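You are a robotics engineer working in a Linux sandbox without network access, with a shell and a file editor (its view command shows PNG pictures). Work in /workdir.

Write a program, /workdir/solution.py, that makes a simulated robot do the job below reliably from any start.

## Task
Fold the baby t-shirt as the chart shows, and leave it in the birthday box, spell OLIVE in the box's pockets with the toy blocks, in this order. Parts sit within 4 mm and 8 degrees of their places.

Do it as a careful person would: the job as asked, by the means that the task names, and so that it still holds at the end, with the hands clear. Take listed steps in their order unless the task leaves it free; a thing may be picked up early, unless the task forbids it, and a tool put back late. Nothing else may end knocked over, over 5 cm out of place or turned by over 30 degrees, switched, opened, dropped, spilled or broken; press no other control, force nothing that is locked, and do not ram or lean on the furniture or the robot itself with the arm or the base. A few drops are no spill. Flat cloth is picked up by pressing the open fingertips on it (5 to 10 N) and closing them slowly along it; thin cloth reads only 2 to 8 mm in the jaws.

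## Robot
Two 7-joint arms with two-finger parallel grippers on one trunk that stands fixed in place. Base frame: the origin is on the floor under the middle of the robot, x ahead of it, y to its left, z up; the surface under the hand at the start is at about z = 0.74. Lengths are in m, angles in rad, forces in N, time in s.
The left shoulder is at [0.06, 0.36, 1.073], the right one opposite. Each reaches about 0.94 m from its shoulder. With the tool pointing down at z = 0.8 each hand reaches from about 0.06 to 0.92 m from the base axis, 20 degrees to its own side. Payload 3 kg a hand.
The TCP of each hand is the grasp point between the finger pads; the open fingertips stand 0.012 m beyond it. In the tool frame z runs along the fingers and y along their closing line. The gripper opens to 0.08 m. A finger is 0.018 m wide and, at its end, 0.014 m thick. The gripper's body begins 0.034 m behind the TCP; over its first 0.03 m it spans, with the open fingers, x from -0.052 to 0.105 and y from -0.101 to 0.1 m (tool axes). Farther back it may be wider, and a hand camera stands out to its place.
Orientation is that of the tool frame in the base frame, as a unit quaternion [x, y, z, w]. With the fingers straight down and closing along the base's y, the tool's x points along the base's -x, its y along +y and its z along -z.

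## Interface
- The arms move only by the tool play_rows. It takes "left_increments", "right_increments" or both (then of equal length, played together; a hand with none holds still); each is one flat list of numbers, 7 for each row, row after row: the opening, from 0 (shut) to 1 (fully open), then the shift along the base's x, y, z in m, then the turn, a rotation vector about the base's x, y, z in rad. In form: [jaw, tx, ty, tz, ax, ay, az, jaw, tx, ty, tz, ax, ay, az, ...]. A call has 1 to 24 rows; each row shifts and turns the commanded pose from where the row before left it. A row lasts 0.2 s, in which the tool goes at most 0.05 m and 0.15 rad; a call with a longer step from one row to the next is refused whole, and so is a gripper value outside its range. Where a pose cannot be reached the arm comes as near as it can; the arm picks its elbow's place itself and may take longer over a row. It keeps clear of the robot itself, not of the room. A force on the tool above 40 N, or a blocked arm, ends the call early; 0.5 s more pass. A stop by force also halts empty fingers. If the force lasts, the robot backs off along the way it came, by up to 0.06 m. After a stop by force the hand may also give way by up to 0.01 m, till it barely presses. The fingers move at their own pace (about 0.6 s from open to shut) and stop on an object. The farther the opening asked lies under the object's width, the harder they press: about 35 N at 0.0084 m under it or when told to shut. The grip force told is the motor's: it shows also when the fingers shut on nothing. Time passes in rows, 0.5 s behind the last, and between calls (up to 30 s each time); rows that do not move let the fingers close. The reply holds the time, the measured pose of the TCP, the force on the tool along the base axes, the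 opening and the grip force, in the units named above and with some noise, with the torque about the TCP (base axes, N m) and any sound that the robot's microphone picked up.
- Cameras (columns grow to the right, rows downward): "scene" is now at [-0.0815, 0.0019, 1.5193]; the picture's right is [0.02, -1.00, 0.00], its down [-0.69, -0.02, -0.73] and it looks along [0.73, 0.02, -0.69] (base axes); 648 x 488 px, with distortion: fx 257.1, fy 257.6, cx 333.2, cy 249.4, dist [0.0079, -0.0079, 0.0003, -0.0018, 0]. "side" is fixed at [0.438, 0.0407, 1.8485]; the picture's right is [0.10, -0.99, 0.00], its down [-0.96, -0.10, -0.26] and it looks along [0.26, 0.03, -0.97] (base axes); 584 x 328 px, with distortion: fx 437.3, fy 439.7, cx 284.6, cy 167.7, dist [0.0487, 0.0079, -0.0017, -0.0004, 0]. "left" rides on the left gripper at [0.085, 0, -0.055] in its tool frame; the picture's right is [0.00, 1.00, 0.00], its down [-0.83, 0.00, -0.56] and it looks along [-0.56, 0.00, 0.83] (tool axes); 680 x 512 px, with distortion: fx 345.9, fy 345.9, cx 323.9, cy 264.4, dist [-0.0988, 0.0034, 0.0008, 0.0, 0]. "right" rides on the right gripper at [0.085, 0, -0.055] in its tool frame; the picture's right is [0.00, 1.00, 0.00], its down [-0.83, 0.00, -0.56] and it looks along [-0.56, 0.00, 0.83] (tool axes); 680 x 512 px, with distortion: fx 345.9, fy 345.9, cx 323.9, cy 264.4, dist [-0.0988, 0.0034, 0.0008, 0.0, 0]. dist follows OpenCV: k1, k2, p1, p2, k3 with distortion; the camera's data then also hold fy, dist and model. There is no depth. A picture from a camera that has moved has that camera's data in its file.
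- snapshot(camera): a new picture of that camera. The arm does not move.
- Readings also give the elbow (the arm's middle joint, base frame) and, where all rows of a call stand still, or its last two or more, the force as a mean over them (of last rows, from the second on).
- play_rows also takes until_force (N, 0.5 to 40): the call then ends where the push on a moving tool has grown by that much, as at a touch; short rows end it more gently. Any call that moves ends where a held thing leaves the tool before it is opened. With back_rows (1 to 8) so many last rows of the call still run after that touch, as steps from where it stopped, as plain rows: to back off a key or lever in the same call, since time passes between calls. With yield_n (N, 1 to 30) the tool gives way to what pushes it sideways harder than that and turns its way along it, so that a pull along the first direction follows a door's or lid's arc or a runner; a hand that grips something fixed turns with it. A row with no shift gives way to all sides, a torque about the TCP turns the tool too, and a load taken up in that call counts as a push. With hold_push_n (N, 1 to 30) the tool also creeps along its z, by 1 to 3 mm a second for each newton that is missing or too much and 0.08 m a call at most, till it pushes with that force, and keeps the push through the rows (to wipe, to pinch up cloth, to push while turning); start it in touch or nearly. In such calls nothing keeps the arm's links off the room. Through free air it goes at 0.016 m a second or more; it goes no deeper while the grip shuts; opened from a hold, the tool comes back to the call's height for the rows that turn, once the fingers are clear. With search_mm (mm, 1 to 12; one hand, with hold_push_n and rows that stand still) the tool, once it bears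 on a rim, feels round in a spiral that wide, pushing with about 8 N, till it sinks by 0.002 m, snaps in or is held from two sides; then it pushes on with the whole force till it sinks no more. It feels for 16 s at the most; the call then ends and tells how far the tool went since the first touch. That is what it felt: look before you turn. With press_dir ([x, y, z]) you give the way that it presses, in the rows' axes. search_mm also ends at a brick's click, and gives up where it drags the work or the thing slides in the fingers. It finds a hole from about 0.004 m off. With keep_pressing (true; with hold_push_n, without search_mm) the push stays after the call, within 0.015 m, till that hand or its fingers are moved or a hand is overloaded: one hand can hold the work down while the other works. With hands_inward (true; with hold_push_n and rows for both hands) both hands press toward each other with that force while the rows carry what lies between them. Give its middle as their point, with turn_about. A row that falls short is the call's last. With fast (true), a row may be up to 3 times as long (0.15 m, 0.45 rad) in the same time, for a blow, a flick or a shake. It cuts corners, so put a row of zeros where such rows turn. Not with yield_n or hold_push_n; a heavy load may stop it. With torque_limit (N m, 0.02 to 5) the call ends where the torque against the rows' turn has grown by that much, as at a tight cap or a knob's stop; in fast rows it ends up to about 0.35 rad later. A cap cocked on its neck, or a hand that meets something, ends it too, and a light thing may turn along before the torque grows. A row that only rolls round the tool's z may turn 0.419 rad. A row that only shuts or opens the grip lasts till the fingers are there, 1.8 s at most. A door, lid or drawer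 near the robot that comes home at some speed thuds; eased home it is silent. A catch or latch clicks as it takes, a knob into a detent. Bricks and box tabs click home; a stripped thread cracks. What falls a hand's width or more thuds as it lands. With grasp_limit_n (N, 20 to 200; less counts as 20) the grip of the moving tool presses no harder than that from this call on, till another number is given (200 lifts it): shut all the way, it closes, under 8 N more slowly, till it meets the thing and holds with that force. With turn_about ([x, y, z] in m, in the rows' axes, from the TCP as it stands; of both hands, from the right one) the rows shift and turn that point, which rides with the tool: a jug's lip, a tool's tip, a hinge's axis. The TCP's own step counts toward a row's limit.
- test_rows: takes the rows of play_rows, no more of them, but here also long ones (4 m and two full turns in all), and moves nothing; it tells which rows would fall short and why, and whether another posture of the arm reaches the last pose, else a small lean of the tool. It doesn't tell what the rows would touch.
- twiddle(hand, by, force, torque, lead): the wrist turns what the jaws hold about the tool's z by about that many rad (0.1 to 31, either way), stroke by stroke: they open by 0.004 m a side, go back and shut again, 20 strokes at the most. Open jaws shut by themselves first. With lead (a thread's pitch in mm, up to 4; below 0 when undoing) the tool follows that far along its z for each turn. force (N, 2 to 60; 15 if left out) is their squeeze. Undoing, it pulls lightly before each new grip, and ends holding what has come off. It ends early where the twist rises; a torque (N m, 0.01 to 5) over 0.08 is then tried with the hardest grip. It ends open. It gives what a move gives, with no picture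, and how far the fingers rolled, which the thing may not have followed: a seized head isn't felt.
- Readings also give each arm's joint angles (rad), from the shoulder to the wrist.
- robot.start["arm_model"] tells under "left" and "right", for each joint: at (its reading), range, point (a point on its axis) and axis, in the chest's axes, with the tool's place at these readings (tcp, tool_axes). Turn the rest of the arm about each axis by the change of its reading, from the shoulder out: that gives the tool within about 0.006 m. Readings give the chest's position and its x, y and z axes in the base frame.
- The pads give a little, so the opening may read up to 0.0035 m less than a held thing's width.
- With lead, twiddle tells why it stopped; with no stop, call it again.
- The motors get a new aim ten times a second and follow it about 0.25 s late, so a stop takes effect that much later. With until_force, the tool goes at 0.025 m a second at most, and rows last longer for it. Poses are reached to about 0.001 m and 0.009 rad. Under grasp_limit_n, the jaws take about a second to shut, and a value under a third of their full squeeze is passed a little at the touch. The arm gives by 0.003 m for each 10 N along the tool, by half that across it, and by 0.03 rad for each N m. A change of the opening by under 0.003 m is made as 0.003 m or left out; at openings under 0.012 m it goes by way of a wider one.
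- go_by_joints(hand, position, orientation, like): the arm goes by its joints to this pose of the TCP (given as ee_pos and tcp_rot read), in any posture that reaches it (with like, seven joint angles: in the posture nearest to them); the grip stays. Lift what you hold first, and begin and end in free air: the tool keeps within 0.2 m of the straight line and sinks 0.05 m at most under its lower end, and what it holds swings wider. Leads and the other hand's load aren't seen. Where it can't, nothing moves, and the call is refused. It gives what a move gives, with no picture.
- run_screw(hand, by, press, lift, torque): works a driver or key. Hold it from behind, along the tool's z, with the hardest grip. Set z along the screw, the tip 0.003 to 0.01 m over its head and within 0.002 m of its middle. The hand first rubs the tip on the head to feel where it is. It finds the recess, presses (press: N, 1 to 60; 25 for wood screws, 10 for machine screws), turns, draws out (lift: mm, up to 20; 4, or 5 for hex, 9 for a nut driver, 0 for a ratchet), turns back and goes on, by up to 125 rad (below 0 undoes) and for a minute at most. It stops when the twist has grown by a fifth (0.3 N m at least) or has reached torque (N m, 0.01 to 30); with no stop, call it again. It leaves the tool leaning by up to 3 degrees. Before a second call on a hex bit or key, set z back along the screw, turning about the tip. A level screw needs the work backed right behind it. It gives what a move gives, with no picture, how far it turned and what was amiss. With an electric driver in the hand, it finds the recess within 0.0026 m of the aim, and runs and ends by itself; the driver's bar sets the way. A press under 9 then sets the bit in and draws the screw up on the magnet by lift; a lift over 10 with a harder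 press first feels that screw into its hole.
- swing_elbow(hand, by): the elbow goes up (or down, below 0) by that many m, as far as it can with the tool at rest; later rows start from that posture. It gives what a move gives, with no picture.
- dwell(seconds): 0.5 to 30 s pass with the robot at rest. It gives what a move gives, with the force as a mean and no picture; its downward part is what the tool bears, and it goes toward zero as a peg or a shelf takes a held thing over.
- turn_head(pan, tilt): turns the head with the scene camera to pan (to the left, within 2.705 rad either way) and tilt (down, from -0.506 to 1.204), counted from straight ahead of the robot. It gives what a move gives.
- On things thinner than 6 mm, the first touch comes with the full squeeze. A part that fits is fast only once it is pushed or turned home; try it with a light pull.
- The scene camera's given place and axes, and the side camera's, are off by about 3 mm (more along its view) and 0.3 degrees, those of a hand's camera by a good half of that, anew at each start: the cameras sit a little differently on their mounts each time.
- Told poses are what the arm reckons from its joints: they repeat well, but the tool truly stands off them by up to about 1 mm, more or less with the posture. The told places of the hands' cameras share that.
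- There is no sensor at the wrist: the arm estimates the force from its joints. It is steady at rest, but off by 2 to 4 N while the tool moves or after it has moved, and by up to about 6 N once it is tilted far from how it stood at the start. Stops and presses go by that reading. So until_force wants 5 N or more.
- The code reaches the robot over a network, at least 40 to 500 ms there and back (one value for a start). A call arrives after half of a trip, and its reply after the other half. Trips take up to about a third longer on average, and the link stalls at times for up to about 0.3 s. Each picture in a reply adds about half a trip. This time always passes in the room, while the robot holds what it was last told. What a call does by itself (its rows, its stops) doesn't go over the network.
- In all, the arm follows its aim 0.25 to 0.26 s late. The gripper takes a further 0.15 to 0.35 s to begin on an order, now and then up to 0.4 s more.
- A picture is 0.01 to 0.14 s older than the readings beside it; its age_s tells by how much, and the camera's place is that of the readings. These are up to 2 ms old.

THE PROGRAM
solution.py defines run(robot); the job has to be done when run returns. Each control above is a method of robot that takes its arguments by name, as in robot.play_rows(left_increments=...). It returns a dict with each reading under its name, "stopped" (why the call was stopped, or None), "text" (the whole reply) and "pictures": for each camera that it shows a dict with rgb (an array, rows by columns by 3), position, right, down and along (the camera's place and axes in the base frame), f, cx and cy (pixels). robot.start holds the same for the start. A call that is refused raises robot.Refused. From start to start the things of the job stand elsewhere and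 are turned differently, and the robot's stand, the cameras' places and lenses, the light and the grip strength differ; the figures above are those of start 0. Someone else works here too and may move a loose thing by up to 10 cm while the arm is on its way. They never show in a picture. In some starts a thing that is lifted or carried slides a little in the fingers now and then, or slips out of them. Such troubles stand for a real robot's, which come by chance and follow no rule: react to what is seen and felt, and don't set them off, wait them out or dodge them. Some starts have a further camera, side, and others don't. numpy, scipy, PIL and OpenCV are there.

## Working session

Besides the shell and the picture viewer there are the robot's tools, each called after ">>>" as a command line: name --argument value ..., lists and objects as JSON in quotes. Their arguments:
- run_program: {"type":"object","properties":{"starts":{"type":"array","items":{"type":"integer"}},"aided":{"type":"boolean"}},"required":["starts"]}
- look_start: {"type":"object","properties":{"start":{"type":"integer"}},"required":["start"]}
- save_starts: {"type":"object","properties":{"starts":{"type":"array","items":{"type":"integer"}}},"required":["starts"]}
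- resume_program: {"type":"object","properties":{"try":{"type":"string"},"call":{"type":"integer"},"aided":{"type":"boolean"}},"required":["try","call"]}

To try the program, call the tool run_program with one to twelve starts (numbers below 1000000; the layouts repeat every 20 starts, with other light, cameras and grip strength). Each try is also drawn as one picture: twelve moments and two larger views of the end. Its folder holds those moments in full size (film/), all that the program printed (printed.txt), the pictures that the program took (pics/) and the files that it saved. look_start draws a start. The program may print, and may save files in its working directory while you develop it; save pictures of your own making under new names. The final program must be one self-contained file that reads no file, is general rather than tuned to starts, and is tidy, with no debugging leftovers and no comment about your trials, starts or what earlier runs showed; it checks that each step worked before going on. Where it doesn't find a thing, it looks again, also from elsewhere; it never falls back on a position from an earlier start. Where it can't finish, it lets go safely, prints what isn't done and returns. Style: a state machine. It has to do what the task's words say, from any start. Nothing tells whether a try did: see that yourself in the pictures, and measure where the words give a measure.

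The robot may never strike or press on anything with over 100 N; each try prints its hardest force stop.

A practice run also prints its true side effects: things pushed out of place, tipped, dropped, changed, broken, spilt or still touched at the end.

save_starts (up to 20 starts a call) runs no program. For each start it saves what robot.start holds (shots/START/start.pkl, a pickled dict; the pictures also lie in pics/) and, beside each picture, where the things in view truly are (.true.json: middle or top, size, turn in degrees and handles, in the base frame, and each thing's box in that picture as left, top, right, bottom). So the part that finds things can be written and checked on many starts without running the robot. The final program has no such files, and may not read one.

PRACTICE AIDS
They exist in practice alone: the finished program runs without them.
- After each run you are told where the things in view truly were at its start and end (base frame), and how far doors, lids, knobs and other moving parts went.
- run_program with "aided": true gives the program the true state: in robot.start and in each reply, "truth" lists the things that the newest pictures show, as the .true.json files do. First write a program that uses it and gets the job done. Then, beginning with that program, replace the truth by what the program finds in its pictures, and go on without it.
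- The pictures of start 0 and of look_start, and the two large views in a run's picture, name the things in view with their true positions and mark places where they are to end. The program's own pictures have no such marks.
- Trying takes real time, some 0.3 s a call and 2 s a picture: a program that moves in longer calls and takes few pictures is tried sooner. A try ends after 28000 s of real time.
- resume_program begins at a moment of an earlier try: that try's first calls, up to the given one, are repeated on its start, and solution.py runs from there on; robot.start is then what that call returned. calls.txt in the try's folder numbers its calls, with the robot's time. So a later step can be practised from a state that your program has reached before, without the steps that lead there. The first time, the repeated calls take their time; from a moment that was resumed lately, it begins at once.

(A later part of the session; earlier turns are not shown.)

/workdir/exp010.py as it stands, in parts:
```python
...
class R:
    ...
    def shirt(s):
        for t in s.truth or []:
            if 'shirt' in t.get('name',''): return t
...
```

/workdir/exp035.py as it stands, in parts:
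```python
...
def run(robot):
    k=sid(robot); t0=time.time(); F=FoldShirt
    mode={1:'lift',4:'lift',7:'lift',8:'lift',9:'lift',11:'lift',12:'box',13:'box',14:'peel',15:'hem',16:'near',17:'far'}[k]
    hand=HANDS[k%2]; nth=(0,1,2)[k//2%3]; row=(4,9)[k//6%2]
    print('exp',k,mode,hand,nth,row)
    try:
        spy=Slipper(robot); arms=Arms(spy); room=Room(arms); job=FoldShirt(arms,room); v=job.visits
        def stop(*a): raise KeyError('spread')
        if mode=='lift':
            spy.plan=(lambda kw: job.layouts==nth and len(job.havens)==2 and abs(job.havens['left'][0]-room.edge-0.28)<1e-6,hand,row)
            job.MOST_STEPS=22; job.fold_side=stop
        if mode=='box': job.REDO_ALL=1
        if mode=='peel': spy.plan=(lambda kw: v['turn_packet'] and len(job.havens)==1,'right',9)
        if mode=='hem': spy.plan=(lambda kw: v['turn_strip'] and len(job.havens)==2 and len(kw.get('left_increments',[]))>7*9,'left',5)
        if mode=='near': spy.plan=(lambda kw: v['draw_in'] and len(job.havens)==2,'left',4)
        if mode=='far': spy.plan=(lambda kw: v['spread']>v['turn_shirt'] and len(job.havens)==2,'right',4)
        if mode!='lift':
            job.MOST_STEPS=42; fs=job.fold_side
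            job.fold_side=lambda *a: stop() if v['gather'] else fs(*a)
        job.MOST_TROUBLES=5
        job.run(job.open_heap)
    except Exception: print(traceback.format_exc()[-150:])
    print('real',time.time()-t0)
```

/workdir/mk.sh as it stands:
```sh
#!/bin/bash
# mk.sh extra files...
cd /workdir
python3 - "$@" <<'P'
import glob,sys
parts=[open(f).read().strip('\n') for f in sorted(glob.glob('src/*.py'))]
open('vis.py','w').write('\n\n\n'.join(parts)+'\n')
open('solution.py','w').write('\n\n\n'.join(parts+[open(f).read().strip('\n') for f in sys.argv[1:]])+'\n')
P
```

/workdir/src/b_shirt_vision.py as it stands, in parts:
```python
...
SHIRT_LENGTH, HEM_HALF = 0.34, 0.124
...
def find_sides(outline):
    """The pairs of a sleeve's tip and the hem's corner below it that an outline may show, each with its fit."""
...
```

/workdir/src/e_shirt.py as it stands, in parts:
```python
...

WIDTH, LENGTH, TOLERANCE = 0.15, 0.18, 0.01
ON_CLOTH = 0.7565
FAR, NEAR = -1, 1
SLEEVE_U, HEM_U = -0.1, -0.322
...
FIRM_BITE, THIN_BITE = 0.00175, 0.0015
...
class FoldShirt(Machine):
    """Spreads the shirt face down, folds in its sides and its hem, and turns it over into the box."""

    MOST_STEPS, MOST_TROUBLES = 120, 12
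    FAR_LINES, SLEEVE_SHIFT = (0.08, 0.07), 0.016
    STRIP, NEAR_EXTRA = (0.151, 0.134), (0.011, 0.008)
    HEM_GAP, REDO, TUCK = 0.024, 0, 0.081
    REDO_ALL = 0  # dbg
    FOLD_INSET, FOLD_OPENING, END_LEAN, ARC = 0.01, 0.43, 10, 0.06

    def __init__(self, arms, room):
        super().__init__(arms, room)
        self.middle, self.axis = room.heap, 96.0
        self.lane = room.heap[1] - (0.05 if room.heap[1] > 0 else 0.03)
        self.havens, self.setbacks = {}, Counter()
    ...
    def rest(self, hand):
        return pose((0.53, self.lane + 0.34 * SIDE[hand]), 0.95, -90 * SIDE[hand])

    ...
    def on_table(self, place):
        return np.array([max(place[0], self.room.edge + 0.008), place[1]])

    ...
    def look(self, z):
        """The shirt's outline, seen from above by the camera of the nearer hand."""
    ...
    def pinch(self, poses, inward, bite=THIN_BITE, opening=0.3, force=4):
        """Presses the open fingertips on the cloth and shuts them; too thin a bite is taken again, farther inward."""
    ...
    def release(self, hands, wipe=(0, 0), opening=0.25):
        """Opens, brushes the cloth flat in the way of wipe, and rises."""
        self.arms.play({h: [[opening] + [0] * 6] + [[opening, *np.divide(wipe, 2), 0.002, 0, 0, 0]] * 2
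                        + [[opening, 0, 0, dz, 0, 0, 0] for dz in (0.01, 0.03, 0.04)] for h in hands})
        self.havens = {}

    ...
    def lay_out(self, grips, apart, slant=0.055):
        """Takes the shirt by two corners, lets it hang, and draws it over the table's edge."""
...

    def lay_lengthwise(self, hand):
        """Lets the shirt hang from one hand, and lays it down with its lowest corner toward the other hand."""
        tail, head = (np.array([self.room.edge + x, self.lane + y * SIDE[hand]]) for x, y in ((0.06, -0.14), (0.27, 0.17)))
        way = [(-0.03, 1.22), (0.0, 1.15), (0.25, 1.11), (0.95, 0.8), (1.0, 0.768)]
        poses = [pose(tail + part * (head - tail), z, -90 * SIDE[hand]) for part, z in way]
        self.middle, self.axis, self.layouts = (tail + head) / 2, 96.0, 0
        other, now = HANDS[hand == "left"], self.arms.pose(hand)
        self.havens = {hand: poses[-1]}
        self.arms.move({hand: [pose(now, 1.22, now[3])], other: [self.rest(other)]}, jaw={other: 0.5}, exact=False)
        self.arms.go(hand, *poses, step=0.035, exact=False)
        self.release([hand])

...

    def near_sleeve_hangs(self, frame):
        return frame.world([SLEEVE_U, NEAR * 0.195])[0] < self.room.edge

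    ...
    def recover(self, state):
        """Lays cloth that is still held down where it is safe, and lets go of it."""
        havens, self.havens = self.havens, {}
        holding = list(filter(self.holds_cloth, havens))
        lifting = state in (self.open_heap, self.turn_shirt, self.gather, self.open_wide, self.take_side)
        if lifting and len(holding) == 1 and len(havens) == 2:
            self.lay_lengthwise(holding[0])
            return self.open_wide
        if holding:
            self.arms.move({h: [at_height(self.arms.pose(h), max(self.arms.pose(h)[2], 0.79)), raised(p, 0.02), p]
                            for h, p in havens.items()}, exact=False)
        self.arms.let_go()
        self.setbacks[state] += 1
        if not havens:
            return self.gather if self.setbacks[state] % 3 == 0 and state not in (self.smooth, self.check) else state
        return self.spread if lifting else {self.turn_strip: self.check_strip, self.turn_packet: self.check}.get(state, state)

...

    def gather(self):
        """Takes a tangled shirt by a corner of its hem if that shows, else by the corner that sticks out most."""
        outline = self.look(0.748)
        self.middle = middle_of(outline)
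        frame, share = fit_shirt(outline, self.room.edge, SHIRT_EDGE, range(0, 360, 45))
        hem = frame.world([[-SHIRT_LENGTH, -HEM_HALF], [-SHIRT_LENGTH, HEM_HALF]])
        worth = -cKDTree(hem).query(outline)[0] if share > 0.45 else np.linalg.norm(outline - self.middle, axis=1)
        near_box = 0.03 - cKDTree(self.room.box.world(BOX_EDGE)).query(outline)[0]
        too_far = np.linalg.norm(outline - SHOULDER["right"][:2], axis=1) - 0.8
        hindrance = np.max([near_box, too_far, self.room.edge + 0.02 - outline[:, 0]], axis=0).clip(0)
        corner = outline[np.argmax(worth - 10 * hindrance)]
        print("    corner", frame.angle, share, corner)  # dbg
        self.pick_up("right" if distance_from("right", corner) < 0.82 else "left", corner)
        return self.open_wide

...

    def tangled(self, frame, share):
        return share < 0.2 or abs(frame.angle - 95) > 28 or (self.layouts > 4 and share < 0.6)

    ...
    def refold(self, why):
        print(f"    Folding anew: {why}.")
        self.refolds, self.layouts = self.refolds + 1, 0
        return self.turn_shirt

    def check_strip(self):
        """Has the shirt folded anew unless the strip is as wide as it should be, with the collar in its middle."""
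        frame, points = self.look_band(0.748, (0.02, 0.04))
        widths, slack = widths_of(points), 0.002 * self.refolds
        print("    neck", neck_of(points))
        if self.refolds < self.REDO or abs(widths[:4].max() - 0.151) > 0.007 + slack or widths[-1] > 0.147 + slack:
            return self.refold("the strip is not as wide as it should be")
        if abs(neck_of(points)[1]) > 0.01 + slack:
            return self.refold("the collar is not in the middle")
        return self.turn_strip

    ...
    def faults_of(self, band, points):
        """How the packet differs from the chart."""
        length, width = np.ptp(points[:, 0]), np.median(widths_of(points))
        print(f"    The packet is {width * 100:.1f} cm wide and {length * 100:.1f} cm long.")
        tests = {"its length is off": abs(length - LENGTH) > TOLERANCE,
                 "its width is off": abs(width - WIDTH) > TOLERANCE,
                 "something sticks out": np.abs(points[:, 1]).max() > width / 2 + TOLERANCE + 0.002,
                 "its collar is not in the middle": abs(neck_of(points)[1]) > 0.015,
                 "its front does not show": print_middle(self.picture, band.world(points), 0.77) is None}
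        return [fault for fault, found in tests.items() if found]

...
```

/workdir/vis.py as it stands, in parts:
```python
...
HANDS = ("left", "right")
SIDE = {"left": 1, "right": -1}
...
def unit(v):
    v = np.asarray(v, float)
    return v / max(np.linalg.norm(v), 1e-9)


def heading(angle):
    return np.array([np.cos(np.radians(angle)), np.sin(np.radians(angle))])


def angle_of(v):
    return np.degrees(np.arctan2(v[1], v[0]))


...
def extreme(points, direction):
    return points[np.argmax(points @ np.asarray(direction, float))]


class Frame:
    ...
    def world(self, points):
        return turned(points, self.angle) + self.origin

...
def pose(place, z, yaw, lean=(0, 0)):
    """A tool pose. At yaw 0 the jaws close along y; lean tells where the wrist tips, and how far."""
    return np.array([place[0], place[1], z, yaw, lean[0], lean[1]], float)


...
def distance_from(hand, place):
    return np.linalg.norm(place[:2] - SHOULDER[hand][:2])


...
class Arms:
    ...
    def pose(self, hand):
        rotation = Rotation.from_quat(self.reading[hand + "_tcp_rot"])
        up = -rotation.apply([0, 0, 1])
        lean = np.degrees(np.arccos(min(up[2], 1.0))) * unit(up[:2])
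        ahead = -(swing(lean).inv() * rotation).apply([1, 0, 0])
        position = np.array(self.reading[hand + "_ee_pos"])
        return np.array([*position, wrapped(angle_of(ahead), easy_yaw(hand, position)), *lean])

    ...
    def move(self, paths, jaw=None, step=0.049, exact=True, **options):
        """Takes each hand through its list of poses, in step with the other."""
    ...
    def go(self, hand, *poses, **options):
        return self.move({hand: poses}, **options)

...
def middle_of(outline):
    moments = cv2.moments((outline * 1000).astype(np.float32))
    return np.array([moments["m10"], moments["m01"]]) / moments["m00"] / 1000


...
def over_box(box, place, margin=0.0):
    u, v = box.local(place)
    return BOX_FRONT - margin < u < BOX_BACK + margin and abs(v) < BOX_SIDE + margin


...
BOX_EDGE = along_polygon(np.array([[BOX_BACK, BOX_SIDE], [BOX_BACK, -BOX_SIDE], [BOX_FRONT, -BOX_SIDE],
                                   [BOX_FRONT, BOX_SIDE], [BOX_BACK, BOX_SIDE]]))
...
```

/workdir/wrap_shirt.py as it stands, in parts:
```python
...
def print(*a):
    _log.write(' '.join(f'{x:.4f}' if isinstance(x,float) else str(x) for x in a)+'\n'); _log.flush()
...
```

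View /workdir/v/a.png

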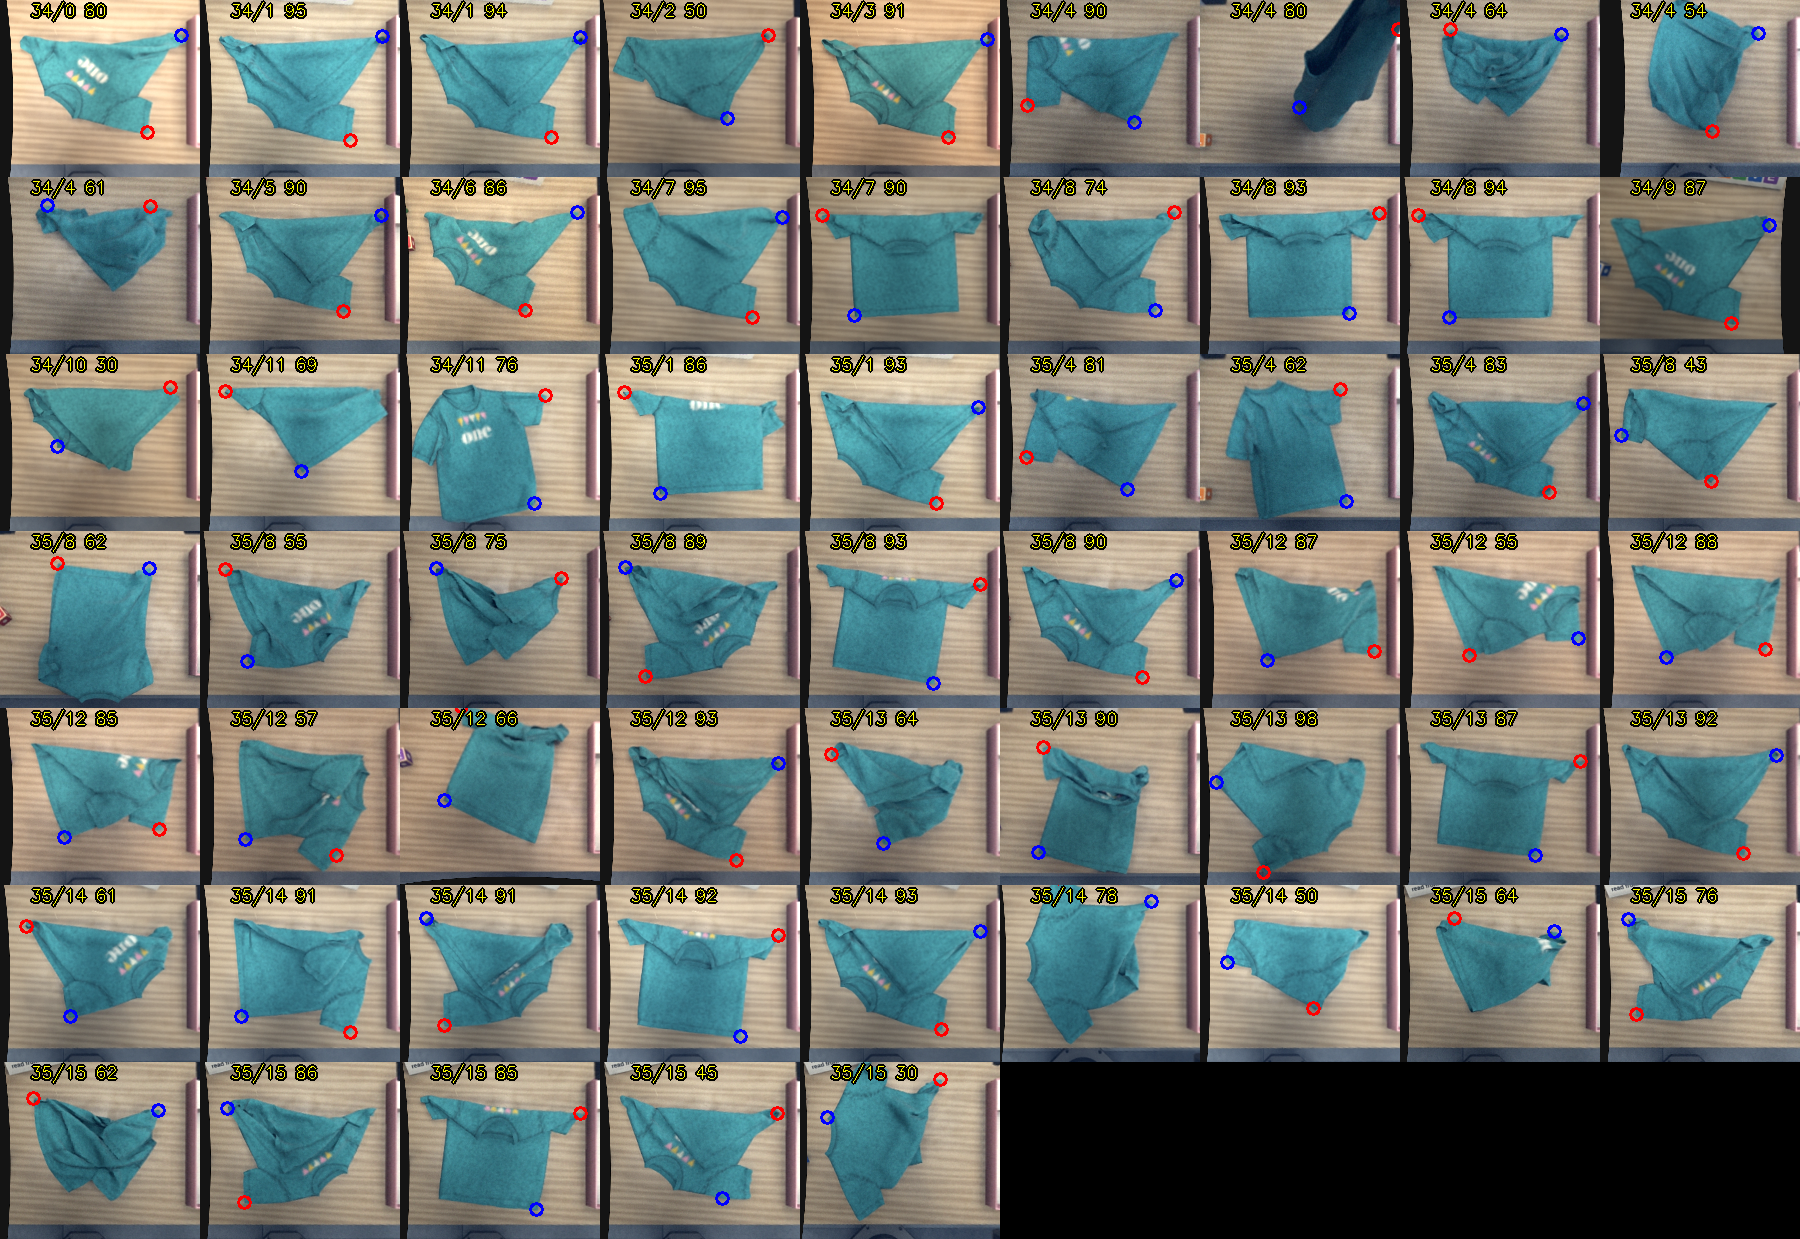

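```bash
cd /workdir; python3 - <<'E'
s=open('src/e_shirt.py').read()
def rep(a,b):
    global s
    assert s.count(a)==1,(a,s.count(a))
    s=s.replace(a,b)
a=s.index("    def lay_lengthwise("); b=s.index("    def near_sleeve_hangs")
s=s[:a]+'''    def lay_lengthwise(self, hand, toward):
        """Lets the shirt hang from one hand and lays it down, with the held corner toward the left or the right."""
        ends = [np.array([self.room.edge + x, self.lane + y * SIDE[hand]]) for x, y in ((0.07, -0.14), (0.27, 0.17))]
        tail, head = ends if toward == hand else ends[::-1]
        way = [(-0.03, 1.22), (0.0, 1.15), (0.25, 1.11), (0.95, 0.8), (1.0, 0.768)]
        poses = [pose(tail + part * (head - tail), z, -90 * SIDE[hand]) for part, z in way]
        self.middle, self.axis, self.layouts = (tail + head) / 2, 96.0, 0
        other, now = HANDS[hand == "left"], self.arms.pose(hand)
        self.havens = {hand: poses[-1]}
        self.arms.move({hand: [pose(now, 1.22, now[3])], other: [self.rest(other)]}, jaw={other: 0.5}, exact=False)
        self.arms.go(hand, *poses, step=0.035, exact=False)
        self.release([hand])

    def inside(self, corner, by):
        """A place on the table, a little inward from a corner of the shirt."""
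        return self.on_table(corner + by * unit(self.middle - corner))

    def free_corner(self, outline, direction):
        """The outline's farthest point in a direction that lies on the table, clear of the box's walls."""
        near_box = 0.03 - cKDTree(self.room.box.world(BOX_EDGE)).query(outline)[0]
        hindrance = np.maximum(near_box, self.room.edge + 0.02 - outline[:, 0]).clip(0)
        return outline[np.argmax(outline @ direction - 10 * hindrance)]

'''+s[b:]
a=s.index("    def gather(self)"); b=s.index("    def tangled(")
s=s[:a]+'''    def untangle(self):
        """Lays the shirt out by a sleeve and the hem's corner below it; if these are not at hand, hangs it by one corner."""
        outline = self.look(0.746)
        self.middle = middle_of(outline)
        sides = [(self.inside(tip, 0.014), self.inside(hem, 0.014)) for fit, tip, hem in find_sides(outline)
                 if fit > 0.75 and not over_box(self.room.box, hem) and self.setbacks[self.untangle] % 3 < 2]
        print("    sides", sides[:2])  # dbg
        for tip, hem in sides:
            if 50 < angle_of(tip - hem) < 172 and max(distance_from("left", tip), distance_from("right", hem)) < 0.84:
                self.lay_out({"left": pose(tip, ON_CLOTH, -90, (0, 12)), "right": pose(hem, ON_CLOTH, 90)},
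                             min(np.linalg.norm(tip - hem), 0.27))
                return self.spread
        in_box = over_box(self.room.box, self.middle)
        corner = sides[0][1] if sides else self.inside(self.free_corner(outline, (-0.3, 1) if in_box else (-1, 0.6)), 0.014)
        hand = "right" if distance_from("right", corner) < 0.8 else "left"
        self.pinch({hand: pose(corner, ON_CLOTH + 0.005 * in_box, -90 * SIDE[hand])}, {hand: self.middle - corner}, FIRM_BITE)
        self.lay_lengthwise(hand, "left" if in_box else "right")
        return self.open_wide

    def open_wide(self):
        """Lays the shirt out by the corner that it hung from and by the corner that hung lowest."""
        outline = self.look(0.746)
        self.middle = middle_of(outline)
        along = max((heading(a) for a in range(40, 141, 5)), key=lambda d: np.ptp(outline @ d))
        ends = {h: self.inside(extreme(outline, SIDE[h] * along), 0.016) for h in HANDS}
        apart = np.linalg.norm(ends["left"] - ends["right"])
        print("    ends", ends, apart)  # dbg
        if apart > 0.27 and not over_box(self.room.box, ends["right"], 0.015):
            self.lay_out({h: pose(ends[h], ON_CLOTH, -90 * SIDE[h]) for h in HANDS}, min(apart, 0.39), slant=0.035)
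        return self.untangle

'''+s[b:]
rep("(self.open_heap, self.turn_shirt, self.gather, self.open_wide, self.take_side)","(self.open_heap, self.turn_shirt, self.untangle, self.open_wide)")
rep("self.lay_lengthwise(holding[0])","self.lay_lengthwise(holding[0], holding[0])")
s=s.replace("self.gather","self.untangle")
rep("(0.151, 0.134), (0.011, 0.008)","(0.153, 0.137), (0.011, 0.008)")
rep('''        if self.refolds < self.REDO or abs(widths[:4].max() - 0.151) > 0.007 + slack or widths[-1] > 0.147 + slack:
            return self.refold("the strip is not as wide as it should be")
''','''        if abs(widths[:4].max() - 0.152) > 0.0065 + slack or abs(widths[-1] - 0.138) > 0.011 + slack:
            return self.refold("the strip is not as wide as it should be")
        if np.ptp(points[:, 0]) < SHIRT_LENGTH - 0.008 - slack:
            return self.refold("the strip is rumpled")
''')
rep("HEM_GAP, REDO, TUCK = 0.024, 0, 0.081","HEM_GAP, TUCK = 0.024, 0.08")
rep('''        tests = {"its length is off": abs(length - LENGTH) > TOLERANCE,
                 "its width is off": abs(width - WIDTH) > TOLERANCE,
                 "something sticks out": np.abs(points[:, 1]).max() > width / 2 + TOLERANCE + 0.002,
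''','''        tests = {"its length is off": abs(length - EDGE_BLUR - LENGTH) > TOLERANCE,
                 "it is too narrow": width - EDGE_BLUR < WIDTH - TOLERANCE,
                 "it is too wide": np.ptp(points[:, 1]) - EDGE_BLUR > WIDTH + TOLERANCE,
''')
rep("WIDTH, LENGTH, TOLERANCE = 0.15, 0.18, 0.01\n","WIDTH, LENGTH, TOLERANCE = 0.15, 0.18, 0.01\nEDGE_BLUR = 0.0015\n")
open('src/e_shirt.py','w').write(s)
E
sed -i "s/'gather'/'untangle'/g" exp035.py; ./mk.sh wrap_shirt.py exp035.py; for k in 8 12 14; do python3 fake4.py "[$k]"; cat log.txt | cut -c1-150 | grep -A6 "exp\|test\|Error\|Troub\|reach\|TWIST" | grep -v "flat\|pinch\|hem" | head -14; done
```

```text
exp 8 lift left 1 9
0 s: open_heap
15 s: spread
23 s: turn_shirt
--
    test: the held thing left the tool
44 s: open_wide
    ends {'left': array([0.928 , 0.1597]), 'right': array([ 0.6315, -0.0982])} 0.3929
    [0.93 0.16 0.76] is out of the left hand's reach
46 s: open_wide
    ends {'left': array([0.928 , 0.1597]), 'right': array([ 0.6315, -0.0982])} 0.3929
    [0.93 0.16 0.76] is out of the left hand's reach
48 s: open_wide
    ends {'left': array([0.928 , 0.1597]), 'right': array([ 0.6315, -0.0982])} 0.3929
exp 12 box left 0 4
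0 s: open_heap
15 s: spread
23 s: turn_shirt
--
    Starting over: test.
167 s: untangle
    sides []
183 s: open_wide
    ends {'left': array([0.6207, 0.0779]), 'right': array([ 0.7624, -0.0447])} 0.1874
186 s: untangle
--
    raise Trouble(f"too many tries; the last step was {state.__name__}")
solution.Trouble: too many tries; the last step was untangle
exp 14 peel left 1 4
0 s: open_heap
15 s: spread
23 s: turn_shirt
--
    test: the held thing left the tool
145 s: check
    box (array([ 0.841, -0.3  ]), 0.0)
    final [ 0.6888 -0.3011] 92.1439 length 0.1843 widths [0.1608 0.1591 0.1575 0.1559 0.1543 0.1527 0.1511] 0.1619
    neck [ 0.0909 -0.0066]
    tuck 1 0.0869 0.1031 0.5867
153 s: check
```

```bash
cd /workdir && cat mk.sh && wc -l src/*.py && cat src/a_base.py src/dd_machine.py src/g_run.py
```

```text
#!/bin/bash
# mk.sh extra files...
cd /workdir
python3 - "$@" <<'P'
import glob,sys
parts=[open(f).read().strip('\n') for f in sorted(glob.glob('src/*.py'))]
open('vis.py','w').write('\n\n\n'.join(parts)+'\n')
open('solution.py','w').write('\n\n\n'.join(parts+[open(f).read().strip('\n') for f in sys.argv[1:]])+'\n')
P
  344 src/a_base.py
  116 src/b_shirt_vision.py
   56 src/c_box_vision.py
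  187 src/cc_block_vision.py
   44 src/d_room.py
   30 src/dd_machine.py
  506 src/e_shirt.py
  313 src/f_blocks.py
   23 src/g_run.py
 1619 total
"""Fold the baby t-shirt into the birthday box, then spell OLIVE in the box's pockets.

The job is two state machines, FoldShirt and SpellName. Every state looks, acts and names the next state;
the next look is the check of what the last state did.
Lengths are in m, angles in degrees, forces in N.
"""
from collections import Counter, namedtuple
from itertools import permutations

import cv2
import numpy as np
from scipy.optimize import least_squares, minimize
from scipy.spatial import cKDTree
from scipy.spatial.transform import Rotation

# ---------------------------------------------------------------- robot and table

HANDS = ("left", "right")
SIDE = {"left": 1, "right": -1}
SHOULDER = {"left": np.array([0.06, 0.36, 1.073]), "right": np.array([0.06, -0.36, 1.073])}
WRIST_BACK, WRIST_ASIDE, MAX_STRETCH = 0.207, 0.088, 0.708
CAMERA_ON_TOOL = np.array([0.085, 0.0, -0.055])
FINGERS_DOWN = Rotation.from_quat([0, 1, 0, 0])
FULL_OPENING = 0.08
TABLE = 0.74


class Trouble(Exception):
    """A step did not work out."""


class Slipped(Trouble):
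    """What a hand held has left it."""


# ---------------------------------------------------------------- plane geometry

def unit(v):
    v = np.asarray(v, float)
    return v / max(np.linalg.norm(v), 1e-9)


def heading(angle):
    return np.array([np.cos(np.radians(angle)), np.sin(np.radians(angle))])


def angle_of(v):
    return np.degrees(np.arctan2(v[1], v[0]))


def turned(points, angle):
    c, s = heading(angle)
    return np.asarray(points, float) @ np.array([[c, s], [-s, c]])


def wrapped(angle, middle=0.0, period=360.0):
    return (angle - middle + period / 2) % period - period / 2 + middle


def extreme(points, direction):
    return points[np.argmax(points @ np.asarray(direction, float))]


class Frame:
    """A place on the table: an origin, an axis u, and an axis v to the left of u."""

    def __init__(self, origin, angle):
        self.origin, self.angle = np.array(origin, float), float(angle)
        self.u, self.v = heading(angle), heading(angle + 90)

    def world(self, points):
        return turned(points, self.angle) + self.origin

    def local(self, points):
        return turned(np.asarray(points) - self.origin, -self.angle)

    def toward(self, other, part):
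        return Frame(self.origin + part * (other.origin - self.origin),
                     self.angle + part * wrapped(other.angle - self.angle))


# ---------------------------------------------------------------- arms

def pose(place, z, yaw, lean=(0, 0)):
    """A tool pose. At yaw 0 the jaws close along y; lean tells where the wrist tips, and how far."""
    return np.array([place[0], place[1], z, yaw, lean[0], lean[1]], float)


def raised(p, by):
    return p + [0, 0, by, 0, 0, 0]


def at_height(p, z):
    return raised(p, z - p[2])


def swing(lean):
    lean = np.radians(lean)
    return Rotation.from_rotvec(np.stack([-lean[..., 1], lean[..., 0], 0 * lean[..., 0]], -1))


def rotation_of(p):
    return swing(p[4:]) * Rotation.from_euler("z", p[3], degrees=True) * FINGERS_DOWN


def stretch(hand, position, leans):
    """How far the arm has to stretch for a tool position, for each of the leans."""
    axis = swing(leans).apply([0, 0, -1])
    back = SHOULDER[hand] - (position - WRIST_BACK * axis)
    along = (back * axis).sum(-1)
    aside = np.linalg.norm(back - along[..., None] * axis, axis=-1)
    return np.hypot(along, aside - WRIST_ASIDE)


def in_reach(hand, p):
    """The pose, leaned toward the shoulder as far as is needed to reach it."""
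    leans = p[4:] + np.arange(0, 56, 0.5)[:, None] * unit(SHOULDER[hand][:2] - p[:2])
    good = stretch(hand, p[:3], leans) <= MAX_STRETCH
    if not good.any():
        raise Trouble(f"{np.round(p[:3], 2)} is out of the {hand} hand's reach")
    return np.concatenate([p[:4], leans[np.argmax(good)]])


def distance_from(hand, place):
    return np.linalg.norm(place[:2] - SHOULDER[hand][:2])


def easy_yaw(hand, place):
    """The yaw in the middle of the wrist's range at a place."""
    return angle_of(place[:2] - SHOULDER[hand][:2]) - 45 * SIDE[hand]


def camera_pose(place, z, yaw, tip=0.0):
    """The tool pose that puts a hand's camera at a place, tipped toward looking straight down."""
    p = pose(place, z, yaw, tip * heading(yaw))
    p[:3] -= rotation_of(p).apply(CAMERA_ON_TOOL)
    return p


class Arms:
    """Moves the two hands through poses and keeps the newest readings."""

    def __init__(self, robot):
        self.robot = robot
        self.reading = robot.start if "left_ee_pos" in robot.start else robot.dwell(seconds=0.5)
        self.jaw = {h: 0.0 if self.grip(h) > 3 else min(1.0, self.width(h) / FULL_OPENING) for h in HANDS}
        self.mount_errors = {h: [] for h in HANDS}

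    def width(self, hand):
        return self.reading[hand + "_width"]

    def grip(self, hand):
        return self.reading[hand + "_grip_force"]

    def pose(self, hand):
        rotation = Rotation.from_quat(self.reading[hand + "_tcp_rot"])
        up = -rotation.apply([0, 0, 1])
        lean = np.degrees(np.arccos(min(up[2], 1.0))) * unit(up[:2])
        ahead = -(swing(lean).inv() * rotation).apply([1, 0, 0])
        position = np.array(self.reading[hand + "_ee_pos"])
        return np.array([*position, wrapped(angle_of(ahead), easy_yaw(hand, position)), *lean])

    def picture(self, camera):
        """A new picture; that of a hand's camera comes with the camera's corrected place."""
        picture = self.robot.snapshot(camera=camera)["pictures"][camera]
        if camera not in HANDS:
            return picture
        errors = self.mount_errors[camera]
        if self.width(camera) > FULL_OPENING - 0.0005:
            errors.append(mount_error(picture))
        if not errors:
            return picture
        shift = rotation_of(self.pose(camera)).apply(np.median(errors, axis=0))
        return dict(picture, position=np.asarray(picture["position"]) + shift)

    def play(self, rows, **options):
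        """Plays rows (a list for each hand); tells why they were stopped, or None."""
        count = len(next(iter(rows.values())))
        for first in range(0, count, 24):
            part = {h: rows[h][first:first + 24] for h in rows}
            increments = {h + "_increments": [float(x) for row in part[h] for x in row] for h in part}
            self.reading = self.robot.play_rows(**increments, **options)
            self.jaw.update({h: part[h][-1][0] for h in part})
            if self.reading["stopped"]:
                return self.reading["stopped"]
        return None

    def set_jaws(self, hands, *openings, **options):
        return self.play({h: [[opening] + [0] * 6 for opening in openings] for h in hands}, **options)

    @staticmethod
    def leg(hand, start, end, count):
        """Shifts and turns that lead from one pose to another in so many rows."""
        poses = [start] + [in_reach(hand, start + (end - start) * k / count) for k in range(1, count)] + [end]
        turns = [rotation_of(p) for p in poses]
        return np.array([[*(q[:3] - p[:3]), *(b * a.inv()).as_rotvec()]
                         for p, q, a, b in zip(poses, poses[1:], turns, turns[1:])])

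    def move(self, paths, jaw=None, step=0.049, exact=True, **options):
        """Takes each hand through its list of poses, in step with the other."""
        now = {h: self.pose(h) for h in paths}
        rows = {h: [] for h in paths}
        for goals in zip(*paths.values()):
            goal = {h: in_reach(h, p) for h, p in zip(paths, goals)}
            count = int(max(max(np.linalg.norm(goal[h][:3] - now[h][:3]) / step,
                                np.linalg.norm(goal[h][3:] - now[h][3:]) / 8.4) for h in paths)) + 1
            while True:
                legs = {h: self.leg(h, now[h], goal[h], count) for h in paths}
                if max(np.linalg.norm(leg[:, 3:], axis=1).max() for leg in legs.values()) < 0.149:
                    break
                count += 1
                if count > 80:
                    raise Trouble("there is no smooth way to a pose")
            for h in paths:
                opening = jaw.get(h) if isinstance(jaw, dict) else jaw
                rows[h] += [[self.jaw[h] if opening is None else opening, *row] for row in legs[h]]
            now = goal
        stopped = self.play(rows, **options)
        if stopped and "left the tool" in stopped:
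            raise Slipped(stopped)
        if stopped and "until_force" not in options:
            raise Trouble(stopped)
        if exact and not options and any(np.linalg.norm(self.pose(h)[:3] - now[h][:3]) > 0.01 for h in paths):
            raise Trouble("a hand fell short of its pose")
        return stopped

    def go(self, hand, *poses, **options):
        return self.move({hand: poses}, **options)

    def rise(self, hands, z):
        low = [h for h in hands if self.pose(h)[2] < z - 0.005]
        if low:
            self.move({h: [at_height(self.pose(h), z)] for h in low})

    def let_go(self):
        """Opens the hands a little where they are and lifts them clear."""
        self.play({h: [[min(1.0, self.width(h) / FULL_OPENING + 0.25)] + [0] * 6] for h in HANDS})
        self.rise(HANDS, 0.86)


# ---------------------------------------------------------------- pictures

def project(picture, points):
    """Pixels of points in the base frame."""
    ray = points - np.asarray(picture["position"])
    depth = np.maximum(ray @ np.asarray(picture["along"]), 1e-3)
    x, y = ray @ np.asarray(picture["right"]) / depth, ray @ np.asarray(picture["down"]) / depth
    k1, k2, p1, p2, k3 = picture.get("dist", [0] * 5)
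    r2 = np.minimum(x * x + y * y, 2.5)
    gain = 1 + r2 * (k1 + r2 * (k2 + r2 * k3))
    column = picture["cx"] + picture["f"] * (x * gain + 2 * p1 * x * y + p2 * (r2 + 2 * x * x))
    row = picture["cy"] + picture.get("fy", picture["f"]) * (y * gain + p1 * (r2 + 2 * y * y) + 2 * p2 * x * y)
    return np.stack([column, row], -1)


def colours_at(picture, points):
    """The picture's colours at a two-dimensional array of points; black where it does not reach."""
    pixels = project(picture, points).astype(np.float32)
    return cv2.remap(picture["rgb"], pixels[..., 0], pixels[..., 1], cv2.INTER_LINEAR).astype(np.float32)


def peak_of(values, places):
    k = int(np.clip(np.argmax(values), 1, len(values) - 2))
    before, top, after = values[k - 1:k + 2]
    return places[k] + (places[1] - places[0]) * np.clip(0.5 * (after - before) / max(2 * top - before - after, 1e-9), -1, 1)


def mount_error(picture):
    """How far a hand's camera sits off its told place (tool axes), from where it sees the open pads."""
    face, pad_back, pad_end = 0.009, 0.04956, 0.0104
    camera = dict(picture, position=CAMERA_ON_TOOL, right=[0, 1, 0], down=[-0.829, 0, -0.559], along=[-0.559, 0, 0.829])
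    z, y = np.arange(-0.008, 0.022, 0.0002), np.arange(-0.06, 0.06, 0.0002)
    zs, ys = np.meshgrid(z, y, indexing="ij")
    grey = cv2.GaussianBlur(colours_at(camera, np.dstack([0 * ys + face, ys, zs])).mean(-1), (0, 0), 2)
    rise_z, rise_y = np.gradient(np.log(grey + 10))
    backs, ends = [], []
    for side in (1, -1):
        near = np.abs(side * y - pad_back) < 0.0045
        backs.append(peak_of(side * rise_y[(z > -0.002) & (z < 0.005)].mean(0)[near], y[near]))
        near = np.abs(z - pad_end) < 0.006
        profile = rise_z[:, np.abs(backs[-1] - side * 0.0045 - y) < 0.0025].mean(1)[near]
        ends.append((profile.max(), peak_of(profile, z[near])))
    scale = (backs[0] - backs[1]) / 2 / pad_back
    error = [(CAMERA_ON_TOOL[0] - face) * (1 / scale - 1), -np.mean(backs) / scale,
             pad_end - CAMERA_ON_TOOL[2] - (max(ends)[1] - CAMERA_ON_TOOL[2]) / scale]
    return np.clip(error, -0.004, 0.004)


class TopView:
    """A picture redrawn as seen from straight above, true to scale at height z. Rows run along x."""

    def __init__(self, picture, z, middle, half, pixel=0.001, blur=1.0):
        self.pixel = pixel
        self.corner = np.asarray(middle, float) - half
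        x, y = (np.arange(0, 2 * h, pixel) for h in np.broadcast_to(half, 2))
        self.places = np.stack(np.meshgrid(x, y, indexing="ij"), -1) + self.corner
        image = colours_at(picture, np.dstack([self.places, np.full(self.places.shape[:2], z)]))
        self.seen = image.sum(-1) > 0
        self.image = cv2.GaussianBlur(image, (0, 0), blur)
        self.r, self.g, self.b = np.moveaxis(self.image / (self.image.sum(-1, keepdims=True) + 20), -1, 0)

    def outlines(self, mask, least_area=0.0):
        """The outlines of a mask's patches, the largest first."""
        contours, _ = cv2.findContours(mask.astype(np.uint8), cv2.RETR_EXTERNAL, cv2.CHAIN_APPROX_NONE)
        contours = [c for c in contours if cv2.contourArea(c) * self.pixel ** 2 > least_area]
        return [c[:, 0, ::-1] * self.pixel + self.corner for c in sorted(contours, key=cv2.contourArea, reverse=True)]

    def sample(self, layer, places):
        """A layer of this view at a two-dimensional array of places."""
        cells = ((places - self.corner) / self.pixel).astype(np.float32)
        return cv2.remap(layer.astype(np.float32), cells[..., 1], cells[..., 0], cv2.INTER_LINEAR,
                         borderMode=cv2.BORDER_REPLICATE)

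    def best_frame(self, layer, points, weights, guess, shift, turn):
        """The frame near a guess in which the weighted points gather the most of a layer, and that sum."""
        grid = np.linspace(-1, 1, 9)
        offsets = np.stack(np.meshgrid(grid, grid), -1).reshape(-1, 1, 2)
        while shift > self.pixel / 3:
            angles = guess.angle + turn * grid[::2]
            sums = np.array([self.sample(layer, guess.origin + shift * offsets + turned(points, a)) @ weights
                             for a in angles])
            i, k = np.unravel_index(np.argmax(sums), sums.shape)
            guess = Frame(guess.origin + shift * offsets[k, 0], angles[i])
            shift, turn = shift / 2.5, turn / 2
        return guess, sums[i, k]


def opened(mask, size):
    return cv2.morphologyEx(mask.astype(np.uint8), cv2.MORPH_OPEN, np.ones((size, size))) > 0


def closed(mask, size):
    return cv2.morphologyEx(mask.astype(np.uint8), cv2.MORPH_CLOSE, np.ones((size, size))) > 0


def area_of(outline):
    return cv2.contourArea(outline.astype(np.float32))


def middle_of(outline):
    moments = cv2.moments((outline * 1000).astype(np.float32))
    return np.array([moments["m10"], moments["m01"]]) / moments["m00"] / 1000


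# ---------------------------------------------------------------- the state machine

class Machine:
    """Runs states: each is a method that does one step and returns the next state, or None at the end."""

    MOST_STEPS, MOST_TROUBLES = 40, 8

    def __init__(self, arms, room):
        self.arms, self.room = arms, room
        self.visits = Counter()

    def recover(self, state):
        """Makes the hands safe after a state went wrong, and names the state to go on with."""
        self.arms.let_go()
        return state

    def run(self, state):
        troubles, failed = 0, False
        while state:
            if sum(self.visits.values()) >= self.MOST_STEPS or troubles > self.MOST_TROUBLES:
                raise Trouble(f"too many tries; the last step was {state.__name__}")
            try:
                if failed:
                    state, failed = self.recover(state), False
                print(f"{self.arms.reading['time_s']:.0f} s: {state.__name__}")
                self.visits[state.__name__] += 1
                state = state()
            except (Trouble, self.arms.robot.Refused) as trouble:
                print("   ", trouble)
                troubles, failed = troubles + 1, True
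# ---------------------------------------------------------------- the job

def run(robot):
    arms = Arms(robot)
    undone = {"shirt": ["the shirt is not folded into the box"], "name": ["the name is not spelled"]}
    try:
        room = Room(arms)
        shirt = FoldShirt(arms, room)
        shirt.run(shirt.open_heap)
        undone["shirt"] = shirt.faults
        name = SpellName(arms, room)
        try:
            name.run(name.survey)
        finally:
            undone["name"] = [f"the {letter} is not in its pocket" for letter in NAME if letter not in name.seated]
    except Exception as trouble:
        print("Giving up:", repr(trouble))
    try:
        arms.let_go()
    except (Trouble, robot.Refused) as trouble:
        print("The hands could not be lifted clear:", trouble)
    undone = undone["shirt"] + undone["name"]
    print("Not done: " + "; ".join(undone) + "." if undone else "Done.")
```

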